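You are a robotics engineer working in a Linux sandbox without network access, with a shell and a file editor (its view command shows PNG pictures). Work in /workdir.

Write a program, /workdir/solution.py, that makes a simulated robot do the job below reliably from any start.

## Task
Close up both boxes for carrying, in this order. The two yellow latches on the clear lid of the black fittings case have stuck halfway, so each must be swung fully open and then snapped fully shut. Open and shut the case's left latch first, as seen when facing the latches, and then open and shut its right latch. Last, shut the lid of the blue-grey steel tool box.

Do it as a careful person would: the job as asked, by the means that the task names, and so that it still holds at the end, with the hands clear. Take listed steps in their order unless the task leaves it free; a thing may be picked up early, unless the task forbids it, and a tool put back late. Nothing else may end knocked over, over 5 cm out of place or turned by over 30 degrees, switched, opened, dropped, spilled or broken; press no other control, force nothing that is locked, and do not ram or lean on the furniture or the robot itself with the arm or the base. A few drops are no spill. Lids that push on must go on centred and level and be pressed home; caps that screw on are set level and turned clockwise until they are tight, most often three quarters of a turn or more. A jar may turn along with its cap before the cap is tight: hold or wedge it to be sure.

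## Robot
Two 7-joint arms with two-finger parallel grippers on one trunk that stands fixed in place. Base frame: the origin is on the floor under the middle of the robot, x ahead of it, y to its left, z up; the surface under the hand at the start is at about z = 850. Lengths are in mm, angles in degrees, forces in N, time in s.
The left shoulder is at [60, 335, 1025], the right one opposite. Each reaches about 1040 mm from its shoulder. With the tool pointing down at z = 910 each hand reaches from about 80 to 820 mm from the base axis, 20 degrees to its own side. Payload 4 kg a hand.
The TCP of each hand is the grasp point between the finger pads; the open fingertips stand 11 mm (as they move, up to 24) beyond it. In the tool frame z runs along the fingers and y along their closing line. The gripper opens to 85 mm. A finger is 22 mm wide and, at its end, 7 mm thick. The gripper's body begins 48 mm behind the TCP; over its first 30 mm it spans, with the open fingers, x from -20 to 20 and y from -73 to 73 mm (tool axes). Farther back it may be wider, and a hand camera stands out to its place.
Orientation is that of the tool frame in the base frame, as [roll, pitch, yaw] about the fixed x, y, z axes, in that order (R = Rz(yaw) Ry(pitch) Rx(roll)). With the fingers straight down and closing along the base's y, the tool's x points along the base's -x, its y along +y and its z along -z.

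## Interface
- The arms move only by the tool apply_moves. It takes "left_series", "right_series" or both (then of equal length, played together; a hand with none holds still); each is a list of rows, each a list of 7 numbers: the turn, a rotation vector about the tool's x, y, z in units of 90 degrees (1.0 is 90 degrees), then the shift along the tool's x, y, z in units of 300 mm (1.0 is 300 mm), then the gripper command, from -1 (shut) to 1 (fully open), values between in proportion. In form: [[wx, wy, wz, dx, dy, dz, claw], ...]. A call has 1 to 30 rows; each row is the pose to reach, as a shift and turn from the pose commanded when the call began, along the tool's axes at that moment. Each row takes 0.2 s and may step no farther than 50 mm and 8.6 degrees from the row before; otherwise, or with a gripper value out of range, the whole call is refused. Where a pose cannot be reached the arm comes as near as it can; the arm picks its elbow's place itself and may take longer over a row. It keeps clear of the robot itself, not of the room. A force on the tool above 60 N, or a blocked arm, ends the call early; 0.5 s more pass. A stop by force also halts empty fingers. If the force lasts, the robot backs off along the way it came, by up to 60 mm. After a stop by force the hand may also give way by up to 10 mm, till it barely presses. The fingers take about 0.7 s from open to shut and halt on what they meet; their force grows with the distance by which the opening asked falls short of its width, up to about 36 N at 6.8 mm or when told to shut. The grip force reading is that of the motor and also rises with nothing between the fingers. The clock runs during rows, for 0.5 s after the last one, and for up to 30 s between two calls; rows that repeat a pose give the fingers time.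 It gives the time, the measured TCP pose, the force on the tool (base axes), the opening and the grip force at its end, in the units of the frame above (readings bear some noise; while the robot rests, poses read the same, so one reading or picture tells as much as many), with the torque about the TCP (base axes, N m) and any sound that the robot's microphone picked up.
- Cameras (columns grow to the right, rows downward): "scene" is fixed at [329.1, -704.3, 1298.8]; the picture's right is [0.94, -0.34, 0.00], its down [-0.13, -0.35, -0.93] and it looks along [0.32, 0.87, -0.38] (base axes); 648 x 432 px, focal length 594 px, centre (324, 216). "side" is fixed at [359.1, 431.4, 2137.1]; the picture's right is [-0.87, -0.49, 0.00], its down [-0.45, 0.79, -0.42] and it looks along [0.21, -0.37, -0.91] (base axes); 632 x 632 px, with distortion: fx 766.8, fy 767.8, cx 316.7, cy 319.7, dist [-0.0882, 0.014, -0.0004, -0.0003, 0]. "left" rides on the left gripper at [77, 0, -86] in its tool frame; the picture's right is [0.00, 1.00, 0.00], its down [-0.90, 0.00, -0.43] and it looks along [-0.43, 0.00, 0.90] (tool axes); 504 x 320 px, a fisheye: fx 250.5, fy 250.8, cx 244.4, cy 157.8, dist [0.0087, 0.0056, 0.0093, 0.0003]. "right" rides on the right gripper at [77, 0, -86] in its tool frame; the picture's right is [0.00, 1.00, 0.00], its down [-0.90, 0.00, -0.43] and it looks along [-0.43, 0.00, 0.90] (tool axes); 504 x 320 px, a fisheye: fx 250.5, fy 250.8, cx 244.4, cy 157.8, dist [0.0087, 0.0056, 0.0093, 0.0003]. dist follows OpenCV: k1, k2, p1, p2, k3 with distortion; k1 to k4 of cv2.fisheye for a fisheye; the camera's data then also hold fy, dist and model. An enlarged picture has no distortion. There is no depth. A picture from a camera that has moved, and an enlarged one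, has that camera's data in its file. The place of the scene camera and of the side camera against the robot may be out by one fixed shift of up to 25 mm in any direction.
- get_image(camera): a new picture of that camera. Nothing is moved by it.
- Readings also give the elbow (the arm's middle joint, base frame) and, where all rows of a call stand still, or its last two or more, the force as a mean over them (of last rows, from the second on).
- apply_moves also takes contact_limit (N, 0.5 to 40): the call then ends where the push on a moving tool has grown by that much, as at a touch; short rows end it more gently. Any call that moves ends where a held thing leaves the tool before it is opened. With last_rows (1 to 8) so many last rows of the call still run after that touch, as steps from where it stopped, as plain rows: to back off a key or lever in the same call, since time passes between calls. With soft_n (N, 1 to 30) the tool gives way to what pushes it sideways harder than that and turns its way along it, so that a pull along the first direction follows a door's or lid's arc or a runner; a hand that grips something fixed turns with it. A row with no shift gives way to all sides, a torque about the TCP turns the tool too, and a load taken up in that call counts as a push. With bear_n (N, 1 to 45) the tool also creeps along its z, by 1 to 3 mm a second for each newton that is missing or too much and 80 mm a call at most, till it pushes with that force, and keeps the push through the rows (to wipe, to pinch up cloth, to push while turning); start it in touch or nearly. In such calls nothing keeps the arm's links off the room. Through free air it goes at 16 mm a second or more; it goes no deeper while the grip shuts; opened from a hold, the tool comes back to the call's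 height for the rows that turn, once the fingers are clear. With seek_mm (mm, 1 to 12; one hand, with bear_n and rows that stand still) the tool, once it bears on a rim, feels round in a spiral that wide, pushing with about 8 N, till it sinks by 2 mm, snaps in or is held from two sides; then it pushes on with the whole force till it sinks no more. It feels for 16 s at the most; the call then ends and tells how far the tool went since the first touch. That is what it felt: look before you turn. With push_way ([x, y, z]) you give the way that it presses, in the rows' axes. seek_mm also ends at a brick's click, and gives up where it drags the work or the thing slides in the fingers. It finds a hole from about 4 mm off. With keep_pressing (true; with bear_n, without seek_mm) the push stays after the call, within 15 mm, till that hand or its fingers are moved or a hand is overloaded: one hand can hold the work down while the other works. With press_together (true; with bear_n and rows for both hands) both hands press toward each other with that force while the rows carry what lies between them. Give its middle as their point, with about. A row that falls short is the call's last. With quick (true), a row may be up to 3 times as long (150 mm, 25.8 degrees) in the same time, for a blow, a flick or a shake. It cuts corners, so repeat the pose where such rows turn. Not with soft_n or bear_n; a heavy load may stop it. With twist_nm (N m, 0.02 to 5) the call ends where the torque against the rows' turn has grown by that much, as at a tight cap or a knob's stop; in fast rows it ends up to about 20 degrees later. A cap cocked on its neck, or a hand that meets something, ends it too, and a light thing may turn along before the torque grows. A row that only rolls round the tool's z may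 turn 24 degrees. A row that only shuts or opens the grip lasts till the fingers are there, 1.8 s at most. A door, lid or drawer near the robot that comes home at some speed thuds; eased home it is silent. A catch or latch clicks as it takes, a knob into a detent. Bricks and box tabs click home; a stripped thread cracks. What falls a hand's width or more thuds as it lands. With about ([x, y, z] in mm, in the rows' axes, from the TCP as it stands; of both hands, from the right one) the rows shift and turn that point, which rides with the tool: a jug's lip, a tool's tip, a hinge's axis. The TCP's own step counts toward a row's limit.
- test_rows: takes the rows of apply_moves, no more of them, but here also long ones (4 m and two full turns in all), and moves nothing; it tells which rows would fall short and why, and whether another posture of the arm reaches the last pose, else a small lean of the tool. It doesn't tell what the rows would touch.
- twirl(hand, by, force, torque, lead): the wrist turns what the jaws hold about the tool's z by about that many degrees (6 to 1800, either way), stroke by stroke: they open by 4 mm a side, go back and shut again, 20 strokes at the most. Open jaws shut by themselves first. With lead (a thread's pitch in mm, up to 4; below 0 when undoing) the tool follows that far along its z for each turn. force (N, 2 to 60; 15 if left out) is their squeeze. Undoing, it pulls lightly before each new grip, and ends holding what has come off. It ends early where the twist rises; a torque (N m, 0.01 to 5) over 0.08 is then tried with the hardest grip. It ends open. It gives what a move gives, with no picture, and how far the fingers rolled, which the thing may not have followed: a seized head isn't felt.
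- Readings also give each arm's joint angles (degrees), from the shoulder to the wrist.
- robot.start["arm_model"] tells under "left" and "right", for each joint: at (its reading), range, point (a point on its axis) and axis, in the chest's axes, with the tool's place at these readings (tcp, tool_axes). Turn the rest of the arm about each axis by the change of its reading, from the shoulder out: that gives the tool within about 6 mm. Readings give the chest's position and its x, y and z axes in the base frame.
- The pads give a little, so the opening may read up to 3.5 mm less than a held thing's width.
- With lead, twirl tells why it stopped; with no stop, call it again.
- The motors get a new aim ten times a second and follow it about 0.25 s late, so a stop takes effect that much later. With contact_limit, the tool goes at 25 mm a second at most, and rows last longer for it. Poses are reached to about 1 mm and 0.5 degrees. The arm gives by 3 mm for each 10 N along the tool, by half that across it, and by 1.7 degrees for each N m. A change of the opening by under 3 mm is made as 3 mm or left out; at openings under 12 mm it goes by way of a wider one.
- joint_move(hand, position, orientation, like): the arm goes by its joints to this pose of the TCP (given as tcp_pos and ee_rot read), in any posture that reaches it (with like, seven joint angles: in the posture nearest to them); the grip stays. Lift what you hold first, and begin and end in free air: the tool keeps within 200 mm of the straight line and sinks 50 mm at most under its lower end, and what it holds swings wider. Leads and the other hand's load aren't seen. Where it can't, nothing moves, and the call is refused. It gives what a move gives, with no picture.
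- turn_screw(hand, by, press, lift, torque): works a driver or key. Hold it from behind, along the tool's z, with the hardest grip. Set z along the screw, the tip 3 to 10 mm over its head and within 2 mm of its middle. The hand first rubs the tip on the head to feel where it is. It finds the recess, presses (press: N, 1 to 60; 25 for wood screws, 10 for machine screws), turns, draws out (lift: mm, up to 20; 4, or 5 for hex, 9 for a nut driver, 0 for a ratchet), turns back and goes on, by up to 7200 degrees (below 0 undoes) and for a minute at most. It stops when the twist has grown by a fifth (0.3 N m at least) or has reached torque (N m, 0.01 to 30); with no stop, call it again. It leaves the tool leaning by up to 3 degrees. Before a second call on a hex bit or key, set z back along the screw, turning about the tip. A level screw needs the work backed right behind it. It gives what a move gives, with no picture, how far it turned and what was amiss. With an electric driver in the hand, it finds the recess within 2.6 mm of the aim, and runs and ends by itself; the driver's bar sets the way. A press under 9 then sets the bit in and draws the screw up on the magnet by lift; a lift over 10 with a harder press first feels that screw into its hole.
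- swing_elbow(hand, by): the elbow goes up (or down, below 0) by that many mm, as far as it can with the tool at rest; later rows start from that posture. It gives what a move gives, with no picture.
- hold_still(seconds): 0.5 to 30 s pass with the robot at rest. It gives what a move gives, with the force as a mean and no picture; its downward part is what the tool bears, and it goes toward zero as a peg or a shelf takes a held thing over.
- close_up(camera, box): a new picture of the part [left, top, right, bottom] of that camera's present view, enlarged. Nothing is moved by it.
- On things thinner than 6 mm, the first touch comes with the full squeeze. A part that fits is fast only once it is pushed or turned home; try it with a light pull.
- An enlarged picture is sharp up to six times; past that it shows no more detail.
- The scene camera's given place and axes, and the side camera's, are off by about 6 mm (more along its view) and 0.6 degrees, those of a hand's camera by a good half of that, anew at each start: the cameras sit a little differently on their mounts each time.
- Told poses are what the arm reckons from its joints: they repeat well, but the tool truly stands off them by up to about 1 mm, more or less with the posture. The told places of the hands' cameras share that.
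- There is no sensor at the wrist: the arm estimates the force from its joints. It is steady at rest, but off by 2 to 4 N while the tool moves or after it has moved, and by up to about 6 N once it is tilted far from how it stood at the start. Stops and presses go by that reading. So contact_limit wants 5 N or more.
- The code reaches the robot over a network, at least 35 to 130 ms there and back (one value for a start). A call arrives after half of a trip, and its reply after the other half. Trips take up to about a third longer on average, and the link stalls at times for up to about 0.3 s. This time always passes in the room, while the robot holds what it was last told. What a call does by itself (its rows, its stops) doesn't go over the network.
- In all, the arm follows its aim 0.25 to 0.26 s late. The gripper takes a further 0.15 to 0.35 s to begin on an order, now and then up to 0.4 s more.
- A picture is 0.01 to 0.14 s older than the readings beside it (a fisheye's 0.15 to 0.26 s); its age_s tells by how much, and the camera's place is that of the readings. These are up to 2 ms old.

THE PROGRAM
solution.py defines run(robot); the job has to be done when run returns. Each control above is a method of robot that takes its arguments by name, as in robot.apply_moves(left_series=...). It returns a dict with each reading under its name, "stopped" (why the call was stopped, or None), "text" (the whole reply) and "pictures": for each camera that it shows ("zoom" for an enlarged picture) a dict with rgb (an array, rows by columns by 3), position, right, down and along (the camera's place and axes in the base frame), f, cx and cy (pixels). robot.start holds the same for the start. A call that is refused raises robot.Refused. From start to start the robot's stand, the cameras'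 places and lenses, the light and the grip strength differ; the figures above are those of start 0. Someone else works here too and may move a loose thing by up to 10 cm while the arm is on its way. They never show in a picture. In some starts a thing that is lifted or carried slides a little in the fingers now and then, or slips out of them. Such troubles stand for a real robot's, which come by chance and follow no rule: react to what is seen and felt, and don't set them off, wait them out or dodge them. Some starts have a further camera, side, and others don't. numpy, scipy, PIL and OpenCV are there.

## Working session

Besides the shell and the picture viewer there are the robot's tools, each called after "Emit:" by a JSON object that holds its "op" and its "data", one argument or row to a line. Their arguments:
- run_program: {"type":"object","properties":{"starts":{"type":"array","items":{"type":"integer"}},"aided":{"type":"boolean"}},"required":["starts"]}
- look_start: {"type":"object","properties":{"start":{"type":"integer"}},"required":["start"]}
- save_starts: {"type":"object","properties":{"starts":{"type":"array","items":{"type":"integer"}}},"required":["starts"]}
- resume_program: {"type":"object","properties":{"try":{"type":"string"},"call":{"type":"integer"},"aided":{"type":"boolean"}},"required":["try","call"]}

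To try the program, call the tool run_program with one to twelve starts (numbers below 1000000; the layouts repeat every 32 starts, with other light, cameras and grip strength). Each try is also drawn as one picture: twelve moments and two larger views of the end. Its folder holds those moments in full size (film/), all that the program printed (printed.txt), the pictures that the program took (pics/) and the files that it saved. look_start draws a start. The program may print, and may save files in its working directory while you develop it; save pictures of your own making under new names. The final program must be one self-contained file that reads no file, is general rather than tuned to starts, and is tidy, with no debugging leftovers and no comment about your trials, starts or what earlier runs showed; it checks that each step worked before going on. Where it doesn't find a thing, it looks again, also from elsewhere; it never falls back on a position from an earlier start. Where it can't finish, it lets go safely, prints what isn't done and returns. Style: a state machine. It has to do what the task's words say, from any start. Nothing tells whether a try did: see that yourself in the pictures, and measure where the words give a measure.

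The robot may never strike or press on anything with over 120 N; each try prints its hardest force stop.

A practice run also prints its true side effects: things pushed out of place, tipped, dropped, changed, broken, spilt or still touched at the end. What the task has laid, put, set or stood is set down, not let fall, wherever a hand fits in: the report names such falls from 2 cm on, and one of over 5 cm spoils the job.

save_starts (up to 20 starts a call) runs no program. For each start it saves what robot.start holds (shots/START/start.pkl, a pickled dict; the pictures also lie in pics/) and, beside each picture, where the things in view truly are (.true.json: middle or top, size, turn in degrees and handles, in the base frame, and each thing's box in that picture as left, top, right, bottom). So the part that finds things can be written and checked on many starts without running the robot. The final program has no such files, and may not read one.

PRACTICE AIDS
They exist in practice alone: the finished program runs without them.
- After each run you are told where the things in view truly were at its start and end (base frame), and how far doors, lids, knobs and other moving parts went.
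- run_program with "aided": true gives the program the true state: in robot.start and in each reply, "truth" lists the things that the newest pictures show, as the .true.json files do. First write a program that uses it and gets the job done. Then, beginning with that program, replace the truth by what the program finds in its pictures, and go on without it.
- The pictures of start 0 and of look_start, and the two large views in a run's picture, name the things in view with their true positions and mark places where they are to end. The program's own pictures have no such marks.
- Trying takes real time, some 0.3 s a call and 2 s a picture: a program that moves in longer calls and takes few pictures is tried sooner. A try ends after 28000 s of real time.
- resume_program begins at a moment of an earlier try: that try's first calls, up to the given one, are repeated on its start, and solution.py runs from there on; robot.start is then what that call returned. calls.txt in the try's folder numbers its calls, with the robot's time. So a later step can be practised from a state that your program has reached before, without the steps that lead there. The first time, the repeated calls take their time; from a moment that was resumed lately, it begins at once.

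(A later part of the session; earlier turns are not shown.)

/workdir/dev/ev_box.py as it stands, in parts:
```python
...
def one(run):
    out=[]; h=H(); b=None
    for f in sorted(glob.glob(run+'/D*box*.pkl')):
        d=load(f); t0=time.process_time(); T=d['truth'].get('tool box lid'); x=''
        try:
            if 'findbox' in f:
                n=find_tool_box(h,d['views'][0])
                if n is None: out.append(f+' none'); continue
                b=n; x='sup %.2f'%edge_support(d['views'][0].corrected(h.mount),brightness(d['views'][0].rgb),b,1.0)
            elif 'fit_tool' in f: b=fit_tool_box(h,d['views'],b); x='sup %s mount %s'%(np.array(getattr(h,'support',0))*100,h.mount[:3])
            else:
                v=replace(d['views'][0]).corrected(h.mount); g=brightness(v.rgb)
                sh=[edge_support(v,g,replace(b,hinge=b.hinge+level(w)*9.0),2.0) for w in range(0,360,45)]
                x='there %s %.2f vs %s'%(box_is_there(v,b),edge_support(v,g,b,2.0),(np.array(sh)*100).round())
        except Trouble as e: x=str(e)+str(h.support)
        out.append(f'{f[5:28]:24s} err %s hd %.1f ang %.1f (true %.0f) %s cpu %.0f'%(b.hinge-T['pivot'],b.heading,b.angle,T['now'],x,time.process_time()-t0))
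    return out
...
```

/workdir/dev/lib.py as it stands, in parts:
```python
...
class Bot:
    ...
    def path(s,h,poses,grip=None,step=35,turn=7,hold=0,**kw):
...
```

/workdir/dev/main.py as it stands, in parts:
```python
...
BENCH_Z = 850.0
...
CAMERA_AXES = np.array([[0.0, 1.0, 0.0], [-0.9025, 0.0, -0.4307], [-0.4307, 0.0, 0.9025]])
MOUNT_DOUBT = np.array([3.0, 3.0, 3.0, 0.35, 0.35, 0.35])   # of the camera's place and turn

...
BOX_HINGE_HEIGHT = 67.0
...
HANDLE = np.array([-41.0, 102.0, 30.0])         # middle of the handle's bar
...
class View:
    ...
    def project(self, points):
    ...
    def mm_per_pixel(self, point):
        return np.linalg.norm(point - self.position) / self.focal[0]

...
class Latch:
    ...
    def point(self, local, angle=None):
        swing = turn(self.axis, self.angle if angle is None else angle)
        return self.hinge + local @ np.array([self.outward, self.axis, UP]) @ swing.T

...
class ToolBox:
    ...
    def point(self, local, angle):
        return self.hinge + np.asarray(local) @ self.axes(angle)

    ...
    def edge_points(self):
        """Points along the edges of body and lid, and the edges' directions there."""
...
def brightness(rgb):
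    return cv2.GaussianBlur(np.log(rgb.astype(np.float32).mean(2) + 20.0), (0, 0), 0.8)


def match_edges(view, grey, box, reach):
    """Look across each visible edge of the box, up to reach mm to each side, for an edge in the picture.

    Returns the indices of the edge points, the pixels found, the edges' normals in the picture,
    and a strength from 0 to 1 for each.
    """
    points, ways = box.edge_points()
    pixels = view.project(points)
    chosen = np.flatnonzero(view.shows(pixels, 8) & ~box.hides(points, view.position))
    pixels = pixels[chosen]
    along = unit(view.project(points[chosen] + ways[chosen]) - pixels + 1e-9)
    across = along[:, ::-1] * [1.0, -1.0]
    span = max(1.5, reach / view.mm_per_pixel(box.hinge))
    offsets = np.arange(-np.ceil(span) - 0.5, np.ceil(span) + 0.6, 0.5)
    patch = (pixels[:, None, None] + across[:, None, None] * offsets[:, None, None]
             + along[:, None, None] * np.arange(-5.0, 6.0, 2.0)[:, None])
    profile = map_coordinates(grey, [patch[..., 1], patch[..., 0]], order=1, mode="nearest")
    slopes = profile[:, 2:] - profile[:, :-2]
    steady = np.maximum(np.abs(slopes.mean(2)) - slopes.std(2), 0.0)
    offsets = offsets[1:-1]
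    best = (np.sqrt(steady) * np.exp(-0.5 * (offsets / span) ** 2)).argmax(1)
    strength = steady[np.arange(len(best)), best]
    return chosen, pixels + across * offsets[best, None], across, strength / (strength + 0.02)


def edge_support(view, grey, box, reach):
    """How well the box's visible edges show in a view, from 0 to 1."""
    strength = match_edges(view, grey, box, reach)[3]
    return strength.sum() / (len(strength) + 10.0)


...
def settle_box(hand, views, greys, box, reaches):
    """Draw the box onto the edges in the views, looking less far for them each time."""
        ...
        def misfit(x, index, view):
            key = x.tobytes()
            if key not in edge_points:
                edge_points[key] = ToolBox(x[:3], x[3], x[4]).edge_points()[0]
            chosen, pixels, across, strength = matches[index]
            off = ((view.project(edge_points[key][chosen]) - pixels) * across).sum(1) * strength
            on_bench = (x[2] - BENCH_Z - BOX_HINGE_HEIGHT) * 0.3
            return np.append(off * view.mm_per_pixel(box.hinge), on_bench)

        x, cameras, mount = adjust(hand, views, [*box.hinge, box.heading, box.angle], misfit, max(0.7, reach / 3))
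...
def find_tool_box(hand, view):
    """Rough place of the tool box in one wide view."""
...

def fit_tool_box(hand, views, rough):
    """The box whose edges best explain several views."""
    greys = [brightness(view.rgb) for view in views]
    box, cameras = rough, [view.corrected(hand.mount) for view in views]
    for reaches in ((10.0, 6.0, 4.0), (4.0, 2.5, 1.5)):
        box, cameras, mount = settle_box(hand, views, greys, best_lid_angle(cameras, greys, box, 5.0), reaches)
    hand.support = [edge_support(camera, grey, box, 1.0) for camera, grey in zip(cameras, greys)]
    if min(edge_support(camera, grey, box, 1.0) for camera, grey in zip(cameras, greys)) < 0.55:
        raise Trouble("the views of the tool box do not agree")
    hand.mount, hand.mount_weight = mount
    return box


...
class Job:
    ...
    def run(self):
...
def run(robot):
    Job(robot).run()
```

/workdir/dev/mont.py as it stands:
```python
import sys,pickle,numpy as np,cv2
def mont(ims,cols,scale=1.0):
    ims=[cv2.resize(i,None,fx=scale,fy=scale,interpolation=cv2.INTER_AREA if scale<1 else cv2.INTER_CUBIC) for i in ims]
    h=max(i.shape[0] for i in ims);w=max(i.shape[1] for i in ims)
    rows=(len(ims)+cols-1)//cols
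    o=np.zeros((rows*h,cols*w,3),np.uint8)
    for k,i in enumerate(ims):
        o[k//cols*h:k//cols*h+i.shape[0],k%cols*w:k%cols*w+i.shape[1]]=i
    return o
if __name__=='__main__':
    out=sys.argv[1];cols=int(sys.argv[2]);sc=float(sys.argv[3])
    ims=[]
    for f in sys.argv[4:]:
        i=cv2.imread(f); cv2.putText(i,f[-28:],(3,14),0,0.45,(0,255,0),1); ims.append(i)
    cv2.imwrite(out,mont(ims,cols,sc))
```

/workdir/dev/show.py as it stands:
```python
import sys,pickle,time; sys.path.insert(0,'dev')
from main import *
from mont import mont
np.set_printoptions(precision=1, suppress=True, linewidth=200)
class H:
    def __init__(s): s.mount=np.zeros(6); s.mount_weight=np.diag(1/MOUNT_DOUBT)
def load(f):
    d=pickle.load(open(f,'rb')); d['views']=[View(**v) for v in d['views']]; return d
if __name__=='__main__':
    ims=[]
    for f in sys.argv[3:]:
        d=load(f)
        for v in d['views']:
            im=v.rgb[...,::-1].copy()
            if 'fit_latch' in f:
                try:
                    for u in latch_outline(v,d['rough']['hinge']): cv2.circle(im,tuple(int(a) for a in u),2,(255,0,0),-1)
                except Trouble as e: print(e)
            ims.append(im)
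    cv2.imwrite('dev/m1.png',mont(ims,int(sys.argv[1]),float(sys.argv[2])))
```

View /workdir/dev/m1.png

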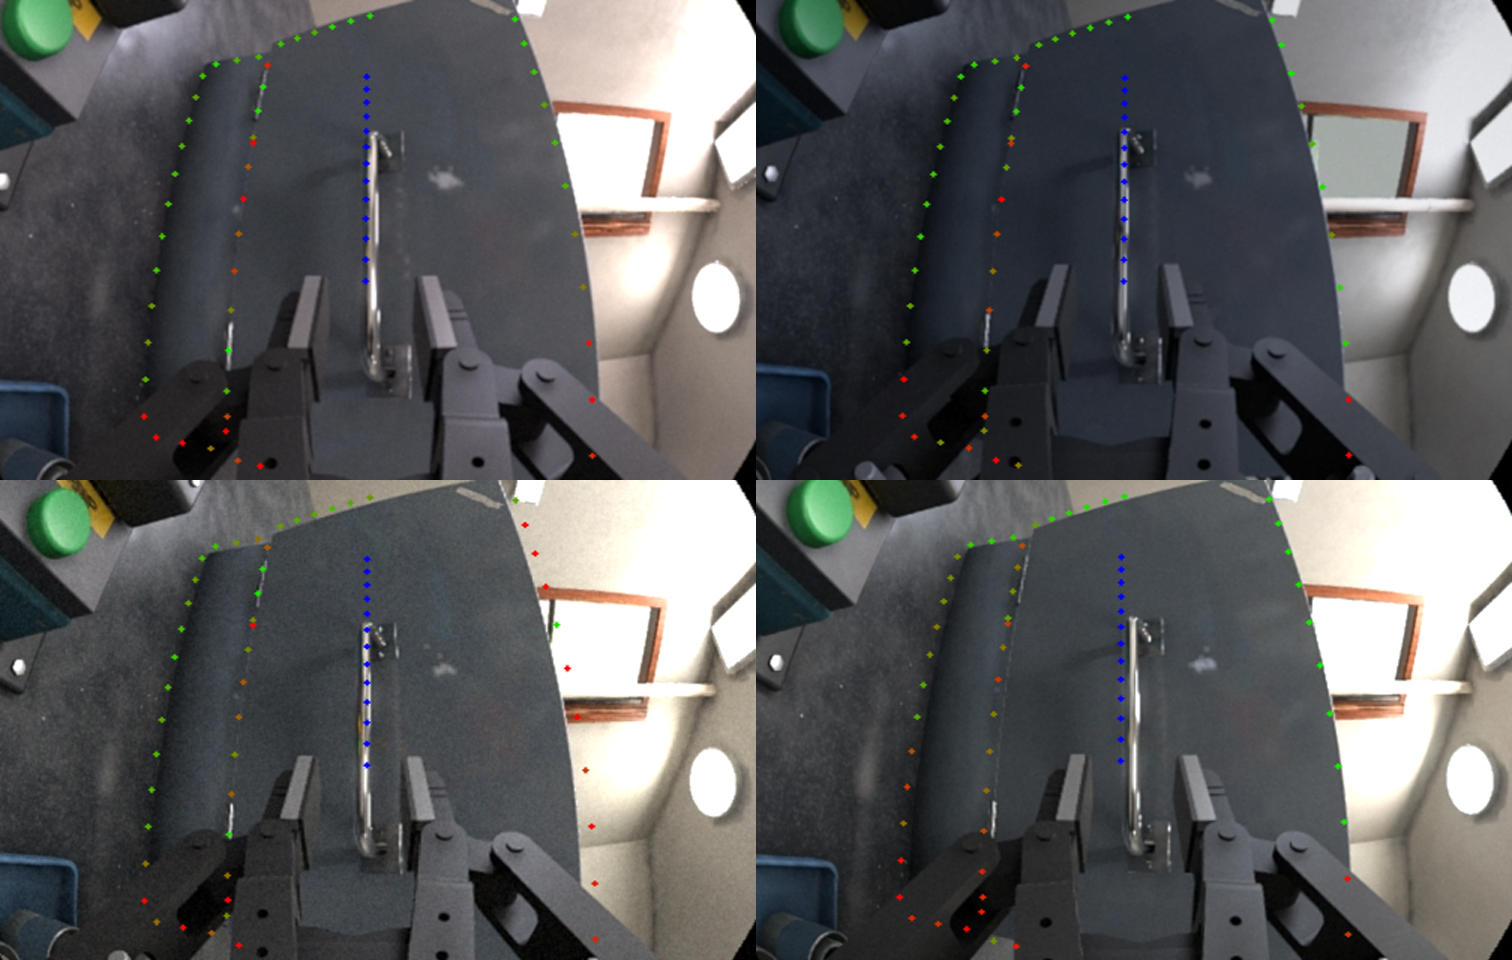

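```bash
cd /workdir; python3 - <<'E'
s=open('dev/main.py').read()
s=s.replace("return np.linalg.norm(point - self.position) / self.focal[0]","return np.linalg.norm(point - self.position, axis=-1) / self.focal[0]")
old=s[s.index("    span = max(1.5, reach / view.mm_per_pixel(box.hinge))"):s.index("    patch = (pixels[:, None, None]")]
s=s.replace(old,'''    span = np.maximum(1.5, reach / view.mm_per_pixel(points[chosen]))[:, None]
    widest = np.ceil(span.max(initial=1.5))
    offsets = np.arange(-widest - 0.5, widest + 0.6, 0.5)
''')
s=s.replace("    best = (np.sqrt(steady) * np.exp(-0.5 * (offsets / span) ** 2)).argmax(1)","    best = (np.sqrt(steady) * np.exp(-0.5 * (offsets / span) ** 2) * (np.abs(offsets) < span + 0.5)).argmax(1)")
s=s.replace('''            off = ((view.project(edge_points[key][chosen]) - pixels) * across).sum(1) * strength
            on_bench = (x[2] - BENCH_Z - BOX_HINGE_HEIGHT) * 0.3
            return np.append(off * view.mm_per_pixel(box.hinge), on_bench)
''','''            points = edge_points[key][chosen]
            off = ((view.project(points) - pixels) * across).sum(1) * strength
            return np.append(off * views[index].mm_per_pixel(points), (x[2] - BENCH_Z - BOX_HINGE_HEIGHT) * 0.3)
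''')
s=s.replace("MOUNT_DOUBT = np.array([3.0, 3.0, 3.0, 0.35, 0.35, 0.35])","MOUNT_DOUBT = np.array([3.0, 3.0, 5.0, 0.35, 0.35, 0.35])")
open('dev/main.py','w').write(s)
E
cat > dev/t9.py <<'E'
import sys,glob,time; sys.path.insert(0,'dev')
from show import *
from multiprocessing import Pool
import main
SCH={'a':(10,6,4,4,2.5,1.5),'b':(12,12,8,8,5,5,3,3,2,2,1.5),'c':(15,12,10,8,6,5,4,3,2.5,2,1.5,1.5)}
def one(run):
    fs=sorted(glob.glob(run+'/D*box*.pkl')); k=[i for i,f in enumerate(fs) if 'fit_tool' in f][0]
    d0,d1,d2=[load(f) for f in fs[k-1:k+2]]; T=d1['truth']['tool box lid']; TB=ToolBox(np.array(T['pivot']),1.7,T['now'])
    r=find_tool_box(H(),d0['views'][0]); out=run[5:]
    v4=replace(d2['views'][0],rgb=d2['views'][0].rgb[:172])
    for n,sc in SCH.items():
        b=r
        for views in (d1['views'],d1['views']+[v4]):
            greys=[brightness(v.rgb) for v in views]
            b,cams,m=settle_box(H(),views,greys,b,sc)
            out+='\n   %s hinge %s handle %s hd %.1f a %.1f sup %s mount %s'%(n,b.hinge-TB.hinge,b.point(HANDLE,b.angle)-TB.point(HANDLE,TB.angle),b.heading,b.angle,(100*np.array([edge_support(c,g,b,1.0) for c,g in zip(cams,greys)])).round(),m[0])
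    return out
if __name__=='__main__':
    cv2.setNumThreads(1)
    with Pool(2) as p:
        for s in p.imap(one,sorted(sum((glob.glob(a) for a in sys.argv[1:]),[]))): print(s)
E
OMP_NUM_THREADS=1 python3 dev/t9.py 'runs/010*' 'runs/011*' runs/020_start7
```

```text
010_start2
   a hinge [-1.9  0.8  1.7] handle [-1.6  0.8  1.8] hd 1.4 a 104.9 sup [77. 76. 75.] mount [-0.9  0.3 -4.3  0.2  0.  -0.3]
   a hinge [-1.8  0.9  0.2] handle [-1.6  0.9  0.3] hd 1.5 a 104.9 sup [77. 77. 75. 56.] mount [-0.9  1.2 -2.7  0.2  0.  -0.3]
   b hinge [-2.   0.8  1.6] handle [-1.6  0.8  1.8] hd 1.4 a 104.9 sup [77. 76. 75.] mount [-0.9  0.4 -4.4  0.3  0.  -0.3]
   b hinge [-2.   1.1  0.2] handle [-1.8  1.   0.4] hd 1.5 a 104.8 sup [77. 76. 75. 56.] mount [-1.   1.  -3.   0.3  0.  -0.3]
   c hinge [-2.   0.9  1.5] handle [-1.7  0.9  1.7] hd 1.4 a 104.8 sup [77. 76. 75.] mount [-0.9  0.3 -4.4  0.3  0.  -0.3]
   c hinge [-2.1  1.2  0.1] handle [-1.8  1.1  0.3] hd 1.5 a 104.8 sup [77. 76. 75. 56.] mount [-1.   1.  -3.1  0.3  0.  -0.3]
011_start1
   a hinge [-3.1  1.5  1.4] handle [-3.   1.8  1.2] hd 1.7 a 105.2 sup [77. 77. 78.] mount [-2.4  1.  -0.3  0.4  0.1 -0.1]
   a hinge [-3.3  1.3 -0.7] handle [-3.3  1.5 -0.8] hd 1.6 a 105.1 sup [77. 77. 78. 55.] mount [-1.7  2.   1.5  0.4  0.1 -0.2]
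   b hinge [-2.5  0.8  1.2] handle [-2.5  1.4  0.8] hd 1.6 a 105.4 sup [76. 77. 78.] mount [-2.2  1.3  0.6  0.3  0.1 -0.2]
   b hinge [-2.8  0.5 -0.8] handle [-2.7  1.1 -1.1] hd 1.7 a 105.3 sup [77. 76. 78. 55.] mount [-1.6  2.3  2.3  0.3  0.1 -0.2]
   c hinge [-2.6  0.8  1.2] handle [-2.5  1.4  0.9] hd 1.6 a 105.4 sup [76. 77. 78.] mount [-2.4  1.3  0.6  0.3  0.  -0.2]
   c hinge [-3.2  1.  -0.8] handle [-3.2  1.4 -1. ] hd 1.6 a 105.2 sup [77. 77. 78. 55.] mount [-1.7  2.1  1.7  0.4  0.1 -0.2]
011_start3
   a hinge [-2.3  3.8  1. ] handle [-2.2  3.6  1.1] hd 1.6 a 104.8 sup [81. 77. 76.] mount [-0.8  1.1 -3.   0.  -0.3 -0.4]
   a hinge [-2.4  4.  -0.5] handle [-2.4  3.7 -0.4] hd 1.7 a 104.8 sup [81. 78. 76. 57.] mount [-0.7  1.8 -1.5  0.  -0.3 -0.3]
   b hinge [-2.3  3.8  0.9] handle [-2.2  3.6  1.1] hd 1.6 a 104.8 sup [81. 77. 76.] mount [-0.9  1.1 -3.   0.1 -0.3 -0.4]
   b hinge [-2.4  4.  -0.5] handle [-2.4  3.7 -0.3] hd 1.7 a 104.8 sup [81. 77. 76. 57.] mount [-0.7  1.7 -1.6  0.1 -0.3 -0.3]
   c hinge [-2.3  3.8  1. ] handle [-2.2  3.6  1.1] hd 1.6 a 104.8 sup [81. 77. 76.] mount [-1.   1.1 -3.1  0.1 -0.3 -0.4]
   c hinge [-2.4  4.  -0.5] handle [-2.4  3.7 -0.4] hd 1.7 a 104.8 sup [81. 77. 76. 57.] mount [-0.9  1.7 -1.6  0.1 -0.3 -0.3]
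011_start4
   a hinge [-3.1  2.7  0.8] handle [-2.8  2.8  0.8] hd 1.4 a 105.0 sup [77. 76. 72.] mount [ 1.3  4.3 -7.4  0.2  0.  -0.4]
   a hinge [-3.3  2.8 -0.5] handle [-3.2  2.8 -0.5] hd 1.6 a 105.0 sup [77. 76. 72. 56.] mount [ 1.9  5.  -6.2  0.2  0.1 -0.2]
   b hinge [-3.2  2.7  0.8] handle [-2.9  2.9  0.8] hd 1.4 a 105.0 sup [77. 76. 71.] mount [ 1.3  4.3 -7.4  0.2  0.  -0.4]
   b hinge [-3.3  2.9 -0.6] handle [-3.2  2.9 -0.6] hd 1.6 a 105.0 sup [77. 76. 71. 56.] mount [ 1.8  4.9 -6.2  0.2  0.1 -0.2]
   c hinge [-3.1  2.7  0.8] handle [-2.8  2.9  0.8] hd 1.4 a 104.9 sup [77. 76. 71.] mount [ 1.2  4.2 -7.4  0.2 -0.  -0.4]
   c hinge [-3.3  2.9 -0.5] handle [-3.2  2.9 -0.5] hd 1.6 a 105.0 sup [77. 76. 71. 56.] mount [ 1.7  4.9 -6.3  0.2  0.1 -0.2]
011_start5
   a hinge [-0.3  0.4  2.2] handle [-0.   0.4  2.4] hd 1.4 a 104.8 sup [77. 77. 78.] mount [-2.1  2.5 -0.2  0.2 -0.1 -0. ]
   a hinge [-0.4  0.7 -0.1] handle [-0.   0.6  0.2] hd 1.3 a 104.7 sup [78. 77. 78. 56.] mount [-2.   3.6  2.1  0.2 -0.1 -0.1]
   b hinge [-0.4  0.5  2.1] handle [-0.1  0.5  2.3] hd 1.4 a 104.8 sup [77. 77. 78.] mount [-2.1  2.6 -0.2  0.2 -0.1 -0. ]
   b hinge [-0.4  0.8 -0.1] handle [-0.   0.7  0.2] hd 1.3 a 104.7 sup [78. 77. 78. 56.] mount [-2.2  3.6  2.1  0.2 -0.1 -0.1]
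   c hinge [-0.4  0.6  2.1] handle [-0.   0.5  2.3] hd 1.3 a 104.8 sup [77. 77. 78.] mount [-2.1  2.6 -0.2  0.2 -0.1 -0.1]
   c hinge [-0.4  0.8 -0.1] handle [0.  0.7 0.1] hd 1.3 a 104.7 sup [78. 77. 78. 56.] mount [-2.4  3.6  2.1  0.2 -0.1 -0.1]
011_start6
   a hinge [-1.7  1.8 -0.1] handle [-1.4  2.  -0. ] hd 1.3 a 104.9 sup [80. 76. 76.] mount [  1.4   0.8 -11.7  -0.1  -0.1  -0.1]
   a hinge [-1.8  1.9 -0.4] handle [-1.6  2.  -0.3] hd 1.4 a 104.9 sup [80. 75. 76. 59.] mount [  1.8   1.  -11.5  -0.1  -0.1   0. ]
   b hinge [-1.8  1.8  0. ] handle [-1.4  2.   0.1] hd 1.3 a 104.9 sup [80. 76. 76.] mount [  1.3   0.8 -11.9  -0.1  -0.2  -0.1]
   b hinge [-1.9  1.8 -0.4] handle [-1.6  1.9 -0.3] hd 1.4 a 104.9 sup [80. 75. 76. 58.] mount [  1.7   0.9 -11.6  -0.1  -0.1   0. ]
   c hinge [-1.8  1.8 -0. ] handle [-1.4  2.   0.1] hd 1.3 a 104.9 sup [80. 75. 76.] mount [  1.2   0.9 -11.9  -0.1  -0.2  -0.1]
   c hinge [-1.9  1.9 -0.4] handle [-1.6  2.  -0.3] hd 1.4 a 104.9 sup [80. 75. 76. 58.] mount [  1.6   0.9 -11.6  -0.1  -0.1   0. ]
011_start7
   a hinge [-1.7  0.3  0.4] handle [-1.3  0.4  0.5] hd 1.3 a 104.9 sup [78. 76. 76.] mount [-4.1  0.5 -5.5  0.1  0.1 -0.1]
   a hinge [-1.8  0.4 -0.4] handle [-1.6  0.4 -0.3] hd 1.4 a 104.9 sup [78. 76. 76. 61.] mount [-3.7  0.8 -4.7  0.1  0.2 -0. ]
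   b hinge [-1.8  0.4  0.4] handle [-1.4  0.6  0.5] hd 1.3 a 104.9 sup [78. 76. 75.] mount [-4.3  0.4 -5.7  0.1  0.1 -0.1]
   b hinge [-1.9  0.5 -0.5] handle [-1.7  0.6 -0.4] hd 1.4 a 104.9 sup [78. 76. 76. 61.] mount [-3.9  0.8 -4.9  0.1  0.2 -0. ]
   c hinge [-1.8  0.4  0.4] handle [-1.4  0.6  0.5] hd 1.3 a 104.9 sup [78. 76. 75.] mount [-4.3  0.4 -5.7  0.1  0.1 -0.1]
   c hinge [-2.   0.5 -0.5] handle [-1.7  0.6 -0.4] hd 1.4 a 104.9 sup [78. 76. 76. 61.] mount [-3.9  0.8 -4.9  0.1  0.2 -0. ]
020_start7
   a hinge [-2.9  0.3  0.6] handle [-2.5  0.5  0.7] hd 1.3 a 104.9 sup [78. 77. 76.] mount [-4.2  1.1 -6.6  0.1  0.1 -0.1]
   a hinge [-3.   0.9 -0.5] handle [-2.8  0.8 -0.4] hd 1.5 a 104.8 sup [78. 76. 77. 61.] mount [-3.8  1.7 -5.6  0.1  0.2  0.1]
   b hinge [-2.9  0.5  0.6] handle [-2.5  0.5  0.7] hd 1.3 a 104.9 sup [78. 77. 77.] mount [-4.1  1.2 -6.6  0.1  0.1 -0.1]
   b hinge [-3.   0.9 -0.6] handle [-2.8  0.8 -0.4] hd 1.5 a 104.9 sup [78. 76. 77. 61.] mount [-3.9  1.8 -5.6  0.1  0.2  0. ]
   c hinge [-2.9  0.5  0.5] handle [-2.5  0.5  0.7] hd 1.3 a 104.9 sup [78. 77. 77.] mount [-4.1  1.1 -6.6  0.1  0.1 -0.1]
   c hinge [-3.   0.9 -0.6] handle [-2.8  0.8 -0.5] hd 1.4 a 104.8 sup [78. 76. 77. 61.] mount [-3.9  1.8 -5.5  0.1  0.2  0. ]
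```

```bash
cd /workdir; cat > dev/t10.py <<'E'
import sys,glob,time; sys.path.insert(0,'dev')
from show import *
from multiprocessing import Pool
def one(run):
    fs=sorted(glob.glob(run+'/D*box*.pkl')); k=[i for i,f in enumerate(fs) if 'fit_tool' in f][0]
    d0,d1,d2=[load(f) for f in fs[k-1:k+2]]
    r=find_tool_box(H(),d0['views'][0]); out=run[5:]
    greys=[brightness(v.rgb) for v in d1['views']]
    b0,cams,m=settle_box(H(),d1['views'],greys,r,(10,6,4,4,2.5,1.5)); h=H(); h.mount,h.mount_weight=m
    for sh in ([0,0,0],[10,0,0],[-10,0,0],[0,10,0],[0,-10,0],[30,0,0],[-30,0,0],[0,30,0],[0,-30,0],[70,0,0],[-70,0,0],[0,70,0],[0,-70,0]):
        v4=replace(d2['views'][0],rgb=d2['views'][0].rgb[:172]); v4=replace(v4,position=v4.position-np.array(sh)); g4=brightness(v4.rgb)
        b,cams,m=settle_box(h,d1['views']+[v4],greys+[g4],b0,(6,4,2.5,1.5))
        st=match_edges(cams[-1],g4,b,1.0)[3]
        out+='\n  %s sup %.2f n %d mean %.2f frac %.2f moved %s'%(sh,edge_support(cams[-1],g4,b,1.0),len(st),st.mean(),np.mean(st>0.5),b.hinge-b0.hinge)
    return out
if __name__=='__main__':
    cv2.setNumThreads(1)
    with Pool(2) as p:
        for s in p.imap(one,sorted(sum((glob.glob(a) for a in sys.argv[1:]),[]))): print(s)
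E
OMP_NUM_THREADS=1 python3 dev/t10.py 'runs/011_start[146]'
```

```text
011_start1
  [0, 0, 0] sup 0.54 n 30 mean 0.72 frac 0.83 moved [-0.2 -0.2 -2.1]
  [10, 0, 0] sup 0.47 n 28 mean 0.63 frac 0.71 moved [-0.2 -0.5 -1.1]
  [-10, 0, 0] sup 0.48 n 28 mean 0.66 frac 0.75 moved [-0.1  0.1 -2.4]
  [0, 10, 0] sup 0.50 n 29 mean 0.67 frac 0.79 moved [ 0.  -2.5  1. ]
  [0, -10, 0] sup 0.28 n 31 mean 0.38 frac 0.45 moved [-0.   1.5 -0.1]
  [30, 0, 0] sup 0.39 n 28 mean 0.53 frac 0.57 moved [-0.2 -0.  -2.1]
  [-30, 0, 0] sup 0.36 n 33 mean 0.47 frac 0.52 moved [-0.2 -0.3 -1.9]
  [0, 30, 0] sup 0.15 n 23 mean 0.22 frac 0.09 moved [ 0.1 -0.   0.6]
  [0, -30, 0] sup 0.11 n 34 mean 0.14 frac 0.00 moved [ 0.   0.  -0.3]
  [70, 0, 0] sup 0.42 n 27 mean 0.58 frac 0.67 moved [-0.1  0.2 -2.3]
  [-70, 0, 0] sup 0.25 n 29 mean 0.34 frac 0.34 moved [-0.1 -0.5 -1.5]
  [0, 70, 0] sup 0.13 n 12 mean 0.24 frac 0.17 moved [-0.1 -0.2 -0.3]
  [0, -70, 0] sup 0.07 n 35 mean 0.08 frac 0.00 moved [ 0.   0.  -0.2]
011_start4
  [0, 0, 0] sup 0.56 n 30 mean 0.75 frac 0.90 moved [-0.2  0.3 -1.3]
  [10, 0, 0] sup 0.52 n 29 mean 0.70 frac 0.86 moved [-0.1 -0.3 -0.5]
  [-10, 0, 0] sup 0.39 n 31 mean 0.51 frac 0.61 moved [-0.2  0.1 -1. ]
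  [0, 10, 0] sup 0.47 n 29 mean 0.64 frac 0.76 moved [ 0.2 -1.   2.2]
  [0, -10, 0] sup 0.28 n 32 mean 0.37 frac 0.44 moved [0.1 1.4 0.9]
  [30, 0, 0] sup 0.40 n 29 mean 0.54 frac 0.62 moved [-0.2  0.3 -1. ]
  [-30, 0, 0] sup 0.33 n 33 mean 0.43 frac 0.52 moved [-0.2 -0.1 -0.7]
  [0, 30, 0] sup 0.17 n 24 mean 0.25 frac 0.12 moved [0.2 0.2 1.8]
  [0, -30, 0] sup 0.10 n 35 mean 0.13 frac 0.06 moved [-0.  -0.   0.1]
  [70, 0, 0] sup 0.43 n 30 mean 0.58 frac 0.67 moved [-0.1  0.5 -1.3]
  [-70, 0, 0] sup 0.28 n 29 mean 0.37 frac 0.38 moved [-0.1 -0.3 -0.4]
  [0, 70, 0] sup 0.09 n 12 mean 0.16 frac 0.00 moved [0.  0.1 0.2]
  [0, -70, 0] sup 0.07 n 34 mean 0.09 frac 0.00 moved [-0.1  0.  -0.6]
011_start6
  [0, 0, 0] sup 0.58 n 33 mean 0.76 frac 0.88 moved [-0.1  0.1 -0.3]
  [10, 0, 0] sup 0.57 n 31 mean 0.75 frac 0.87 moved [-0.2 -0.4  1.1]
  [-10, 0, 0] sup 0.38 n 32 mean 0.50 frac 0.53 moved [-0.1  0.2 -0.4]
  [0, 10, 0] sup 0.57 n 33 mean 0.74 frac 0.88 moved [-0.  -1.8  3.1]
  [0, -10, 0] sup 0.59 n 32 mean 0.77 frac 0.88 moved [-0.1  2.5 -2.9]
  [30, 0, 0] sup 0.41 n 31 mean 0.54 frac 0.58 moved [-0.1  0.2 -0.3]
  [-30, 0, 0] sup 0.32 n 34 mean 0.42 frac 0.44 moved [-0.1 -0.1  0. ]
  [0, 30, 0] sup 0.18 n 26 mean 0.24 frac 0.08 moved [0.2 0.1 2.2]
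  [0, -30, 0] sup 0.11 n 34 mean 0.14 frac 0.06 moved [-0.   0.1  0.6]
  [70, 0, 0] sup 0.43 n 29 mean 0.58 frac 0.69 moved [-0.1  0.5 -0.4]
  [-70, 0, 0] sup 0.29 n 29 mean 0.40 frac 0.38 moved [-0.  -0.3  0.5]
  [0, 70, 0] sup 0.11 n 14 mean 0.19 frac 0.07 moved [-0.1 -0.2  0. ]
  [0, -70, 0] sup 0.09 n 35 mean 0.11 frac 0.00 moved [0.  0.  0.3]
```

View /workdir/runs/020_start7/film.png

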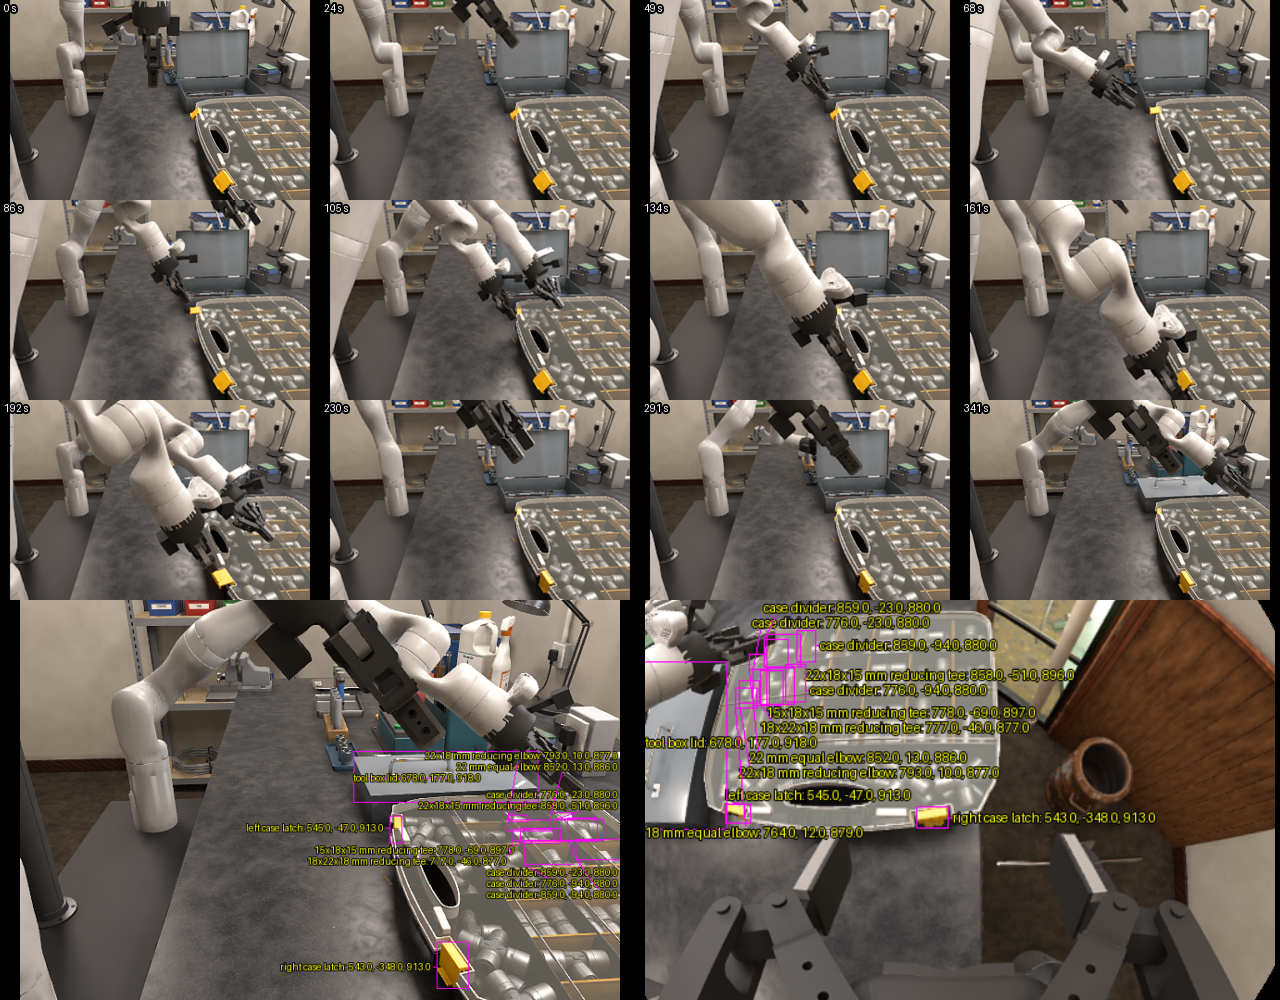

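```bash
cd /workdir; grep -v "push" runs/020_start7/printed.txt | cut -c1-200; python3 - <<'E'
import pickle,numpy as np
np.set_printoptions(precision=0,suppress=True,linewidth=200)
for i in range(32):
    s=pickle.load(open(f'shots/{i}/start.pkl','rb'))
    print(i,np.array(s['left_tcp_pos']),np.array(s['left_joint angles']),np.array(s['right_tcp_pos']),np.array(s['right_joint angles']),np.array(s['chest position']))
print(s['arm_model']['left']['range'],s['arm_model']['right']['range'])
E
```

```text
clear_hands left t 0
     posture left [ 470.  370. 1200.] [-82. -22. -42. 102. -43.  65.  46.]
     posture right [ 470. -370. 1200.] [-82. -22. -42. 102. -43.  65.  46.]
find_case left t 17.2
     posture right [ 470. -220. 1200.] [ 63. -13.  27. 101.  33.  59. -45.]
go_to_latch left t 25.9
measure_latch left t 30.3
   truth [550.0, -48.0, 925.0] 40.0 -10.4
open_latch left t 40.2
     posture right [ 496.1  -38.1 1200. ] [ 32.  15. -30.  76.  46.  79. -75.]
measure_latch left t 65.3
   truth [550.0, -48.0, 925.0] 79.8 -10.4
shut_latch left t 76.1
     posture left [ 673.8  -42.1 1200. ] [ 11.  30. -25.  57.  -1.  52.  20.]
   [apply_moves 104.7]  | click
measure_latch left t 113.9
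   truth [550.0, -48.0, 925.0] -0.0 -10.4
find_case right t 123.8
go_to_latch right t 128.6
measure_latch right t 133.7
   truth [548.0, -347.0, 925.0] 39.5 9.7
open_latch right t 143.2
     posture right [ 499.7 -355.3 1200. ] [54. -8. 55. 90.  1. 65. 12.]
measure_latch right t 172.2
   truth [548.0, -347.0, 925.0] 80.0 9.7
shut_latch right t 182.8
   [apply_moves 207.6]  | click
measure_latch right t 217.9
   truth [548.0, -347.0, 925.0] -0.0 9.7
find_box lid t 228.1
     posture right [ 470. -370. 1200.] [-82. -22. -42. 102. -43.  65.  46.]
measure_box lid t 245.1
measure box: it is out of the left arm's reach
clear_hands lid t 245.1
find_box lid t 250.8
     posture left [ 480.  290. 1200.] [ 46. -18.  23. 108.  29.  48. -33.]
measure_box lid t 256.4
measure box: it is out of the left arm's reach
clear_hands lid t 256.4
find_box lid t 262.0
measure_box lid t 264.4
   truth [677.0, 281.0, 917.0] 105.0 1.7
lower_lid lid t 279.4
   [apply_moves 313.9] stopped in row 30 (left hand): the force on the tool changed by as much as was asked; the commanded pose now l | thud
measure_box lid t 317.5
   truth [677.0, 281.0, 917.0] -0.0 1.7
Both latches were swung open and snapped shut, and the tool box's lid is shut.
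TEES [('22x18x15', 896.0, 18), ('15x18x15', 897.0, 171), ('18x22x18', 877.0, 42)]
0 [ 436.  148. 1126.] [  5.  16. -29.  75.   8.  91. 147.] [ 319. -198. 1206.] [ 61.  -4.  32.  80.   2. 103. 151.] [   0.    0. 1024.]
1 [ 371.   63. 1151.] [ 39.  13.  -1.  72.   0.  95. 139.] [ 379. -261. 1195.] [  5.   3.  -7.  77.   0. 101. 168.] [   0.    0. 1025.]
2 [ 365.   90. 1184.] [ 33.  11.  -7.  69.   1. 100. 141.] [ 390. -244. 1161.] [-42.  12. -72.  80.  12.  96. 152.] [   0.   -0. 1025.]
3 [ 374.   45. 1247.] [ 41.  20.  -2.  45.   1. 116. 137.] [ 409. -358. 1157.] [  63.   20.   97.   83.  -20.   99. -149.] [  -0.    0. 1025.]
4 [ 370.   68. 1163.] [ 37.  13.  -5.  70.   1.  97. 139.] [ 332. -176. 1223.] [ 30.   1.   1.  72.   0. 106. 151.] [   0.   -0. 1025.]
5 [ 426.  172. 1126.] [  1.  14. -30.  78.   7.  90. 150.] [ 335. -171. 1180.] [ 21.   1.  -9.  81.   0.  98. 150.] [   0.    0. 1025.]
6 [ 447.  106. 1126.] [ 14.  20. -25.  69.   8.  92. 143.] [ 409. -210. 1125.] [-34.  20. -75.  82.  20.  92. 140.] [  -0.   -0. 1025.]
7 [ 372.   58. 1170.] [ 41.  14.  -0.  67.   0.  98. 139.] [ 393. -239. 1126.] [-45.  18. -80.  86.  17.  91. 145.] [   0.   -0. 1025.]
8 [ 369.   72. 1160.] [ 37.  12.  -4.  71.   1.  96. 140.] [ 349. -300. 1203.] [108. -25.  63.  81.  24. 109. 140.] [   0.    0. 1025.]
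9 [ 438.  140. 1125.] [  4.  18. -33.  74.  10.  91. 144.] [ 388. -247. 1184.] [-42.  12. -71.  76.  12. 100. 153.] [   0.   -0. 1025.]
10 [ 419.  189. 1126.] [  4.  11. -21.  80.   4.  89. 155.] [ 339. -162. 1213.] [ 30.   3.  -1.  73.   0. 104. 149.] [  -0.    0. 1025.]
11 [ 363.   99. 1206.] [ 35.  11.  -3.  65.   0. 104. 142.] [ 322. -194. 1195.] [ 27.  -2.   0.  81.   0. 101. 153.] [  -0.   -0. 1025.]
12 [ 358.  114. 1195.] [ 25.   9. -13.  70.   2. 102. 142.] [ 389. -247. 1186.] [-42.  12. -71.  75.  12. 100. 153.] [   0.    0. 1025.]
13 [ 369.   71. 1158.] [ 36.  13.  -4.  72.   1.  96. 139.] [ 323. -193. 1228.] [ 41.  -1.  13.  74.   0. 107. 152.] [  -0.   -0. 1025.]
14 [ 363.   99. 1181.] [ 40.  10.   4.  71.  -1.  99. 144.] [ 391. -241. 1125.] [-47.  19. -84.  86.  19.  92. 143.] [   0.   -0. 1025.]
15 [ 352.  133. 1206.] [ 30.   6.  -4.  70.   0. 103. 146.] [ 349. -141. 1213.] [ 31.   6.  -2.  70.   0. 104. 147.] [  -0.   -0. 1025.]
16 [ 364.   95. 1179.] [ 38.  10.   0.  71.   0.  99. 143.] [ 410. -207. 1126.] [-28.  16. -64.  82.  15.  91. 145.] [   0.    0. 1025.]
17 [ 363.   99. 1209.] [ 33.  11.  -6.  64.   1. 105. 142.] [ 407. -215. 1164.] [-27.  14. -60.  76.  12.  97. 149.] [   0.   -0. 1025.]
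18 [ 368.   80. 1177.] [ 40.  12.   1.  69.  -0.  99. 141.] [ 344. -305. 1210.] [ 99. -20.  64.  80.  19. 108. 149.] [  -0.   -0. 1025.]
19 [ 371.   62. 1164.] [ 39.  14.  -2.  69.   1.  97. 139.] [ 334. -172. 1214.] [ 28.   2.  -1.  74.   0. 104. 150.] [  -0.   -0. 1025.]
20 [ 358.  116. 1210.] [ 30.   9.  -7.  67.   1. 104. 143.] [ 320. -197. 1193.] [ 32.  -2.   5.  82.   0. 101. 153.] [   0.    0. 1025.]
21 [ 444.  118. 1126.] [ 12.  19. -26.  70.   8.  92. 144.] [ 407. -213. 1152.] [-26.  14. -58.  78.  12.  94. 149.] [   0.    0. 1025.]
22 [ 370.   70. 1210.] [ 38.  14.  -2.  60.   0. 106. 140.] [ 387. -249. 1158.] [-49.  21. -90.  81.  21.  98. 142.] [   0.   -0. 1025.]
23 [ 366.   86. 1179.] [ 33.  11.  -7.  69.   1.  99. 140.] [ 375. -268. 1172.] [121. -28.  70.  84.  27. 105. 134.] [  -0.    0. 1025.]
24 [ 365.   92. 1190.] [ 39.  11.   2.  68.  -0. 101. 142.] [ 316. -204. 1230.] [ 89.  -6.  55.  76.   5. 108. 148.] [  -0.   -0. 1025.]
25 [ 448.  102. 1126.] [ 15.  21. -24.  68.   8.  93. 143.] [ 417. -349. 1172.] [  59.   14.   84.   78.  -14.  100. -158.] [  -0.   -0. 1025.]
26 [ 446.  112. 1125.] [ 13.  20. -25.  70.   8.  92. 144.] [ 411. -208. 1126.] [-26.  15. -60.  82.  13.  90. 147.] [  -0.    0. 1025.]
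27 [ 448.  103. 1125.] [ 15.  21. -24.  68.   8.  93. 143.] [ 312. -210. 1236.] [ 99.  -9.  60.  75.   9. 109. 144.] [   0.    0. 1025.]
28 [ 438.  140. 1125.] [  8.  17. -27.  74.   8.  91. 146.] [ 382. -254. 1147.] [-52.  22. -93.  84.  22.  97. 141.] [  -0.   -0. 1025.]
29 [ 357.  117. 1183.] [ 24.   8. -14.  73.   2.  99. 142.] [ 374. -267. 1192.] [ 11.   2.  -0.  78.   0. 100. 169.] [  -0.   -0. 1025.]
30 [ 438.  140. 1125.] [  1.  19. -37.  73.  11.  92. 143.] [ 316. -203. 1220.] [ 81.  -5.  49.  78.   4. 106. 149.] [   0.    0. 1025.]
31 [ 372.   57. 1202.] [ 42.  15.   1.  60.  -0. 105. 139.] [ 368. -276. 1195.] [ 11.   0.   1.  79.   0. 101. 170.] [  -0.   -0. 1025.]
[[-175.0, 175.0], [-126.0, 126.0], [-175.0, 175.0], [2.0, 145.0], [-175.0, 175.0], [-117.0, 117.0], [-175.0, 175.0]] [[-175.0, 175.0], [-126.0, 126.0], [-175.0, 175.0], [2.0, 145.0], [-175.0, 175.0], [-117.0, 117.0], [-175.0, 175.0]]
```

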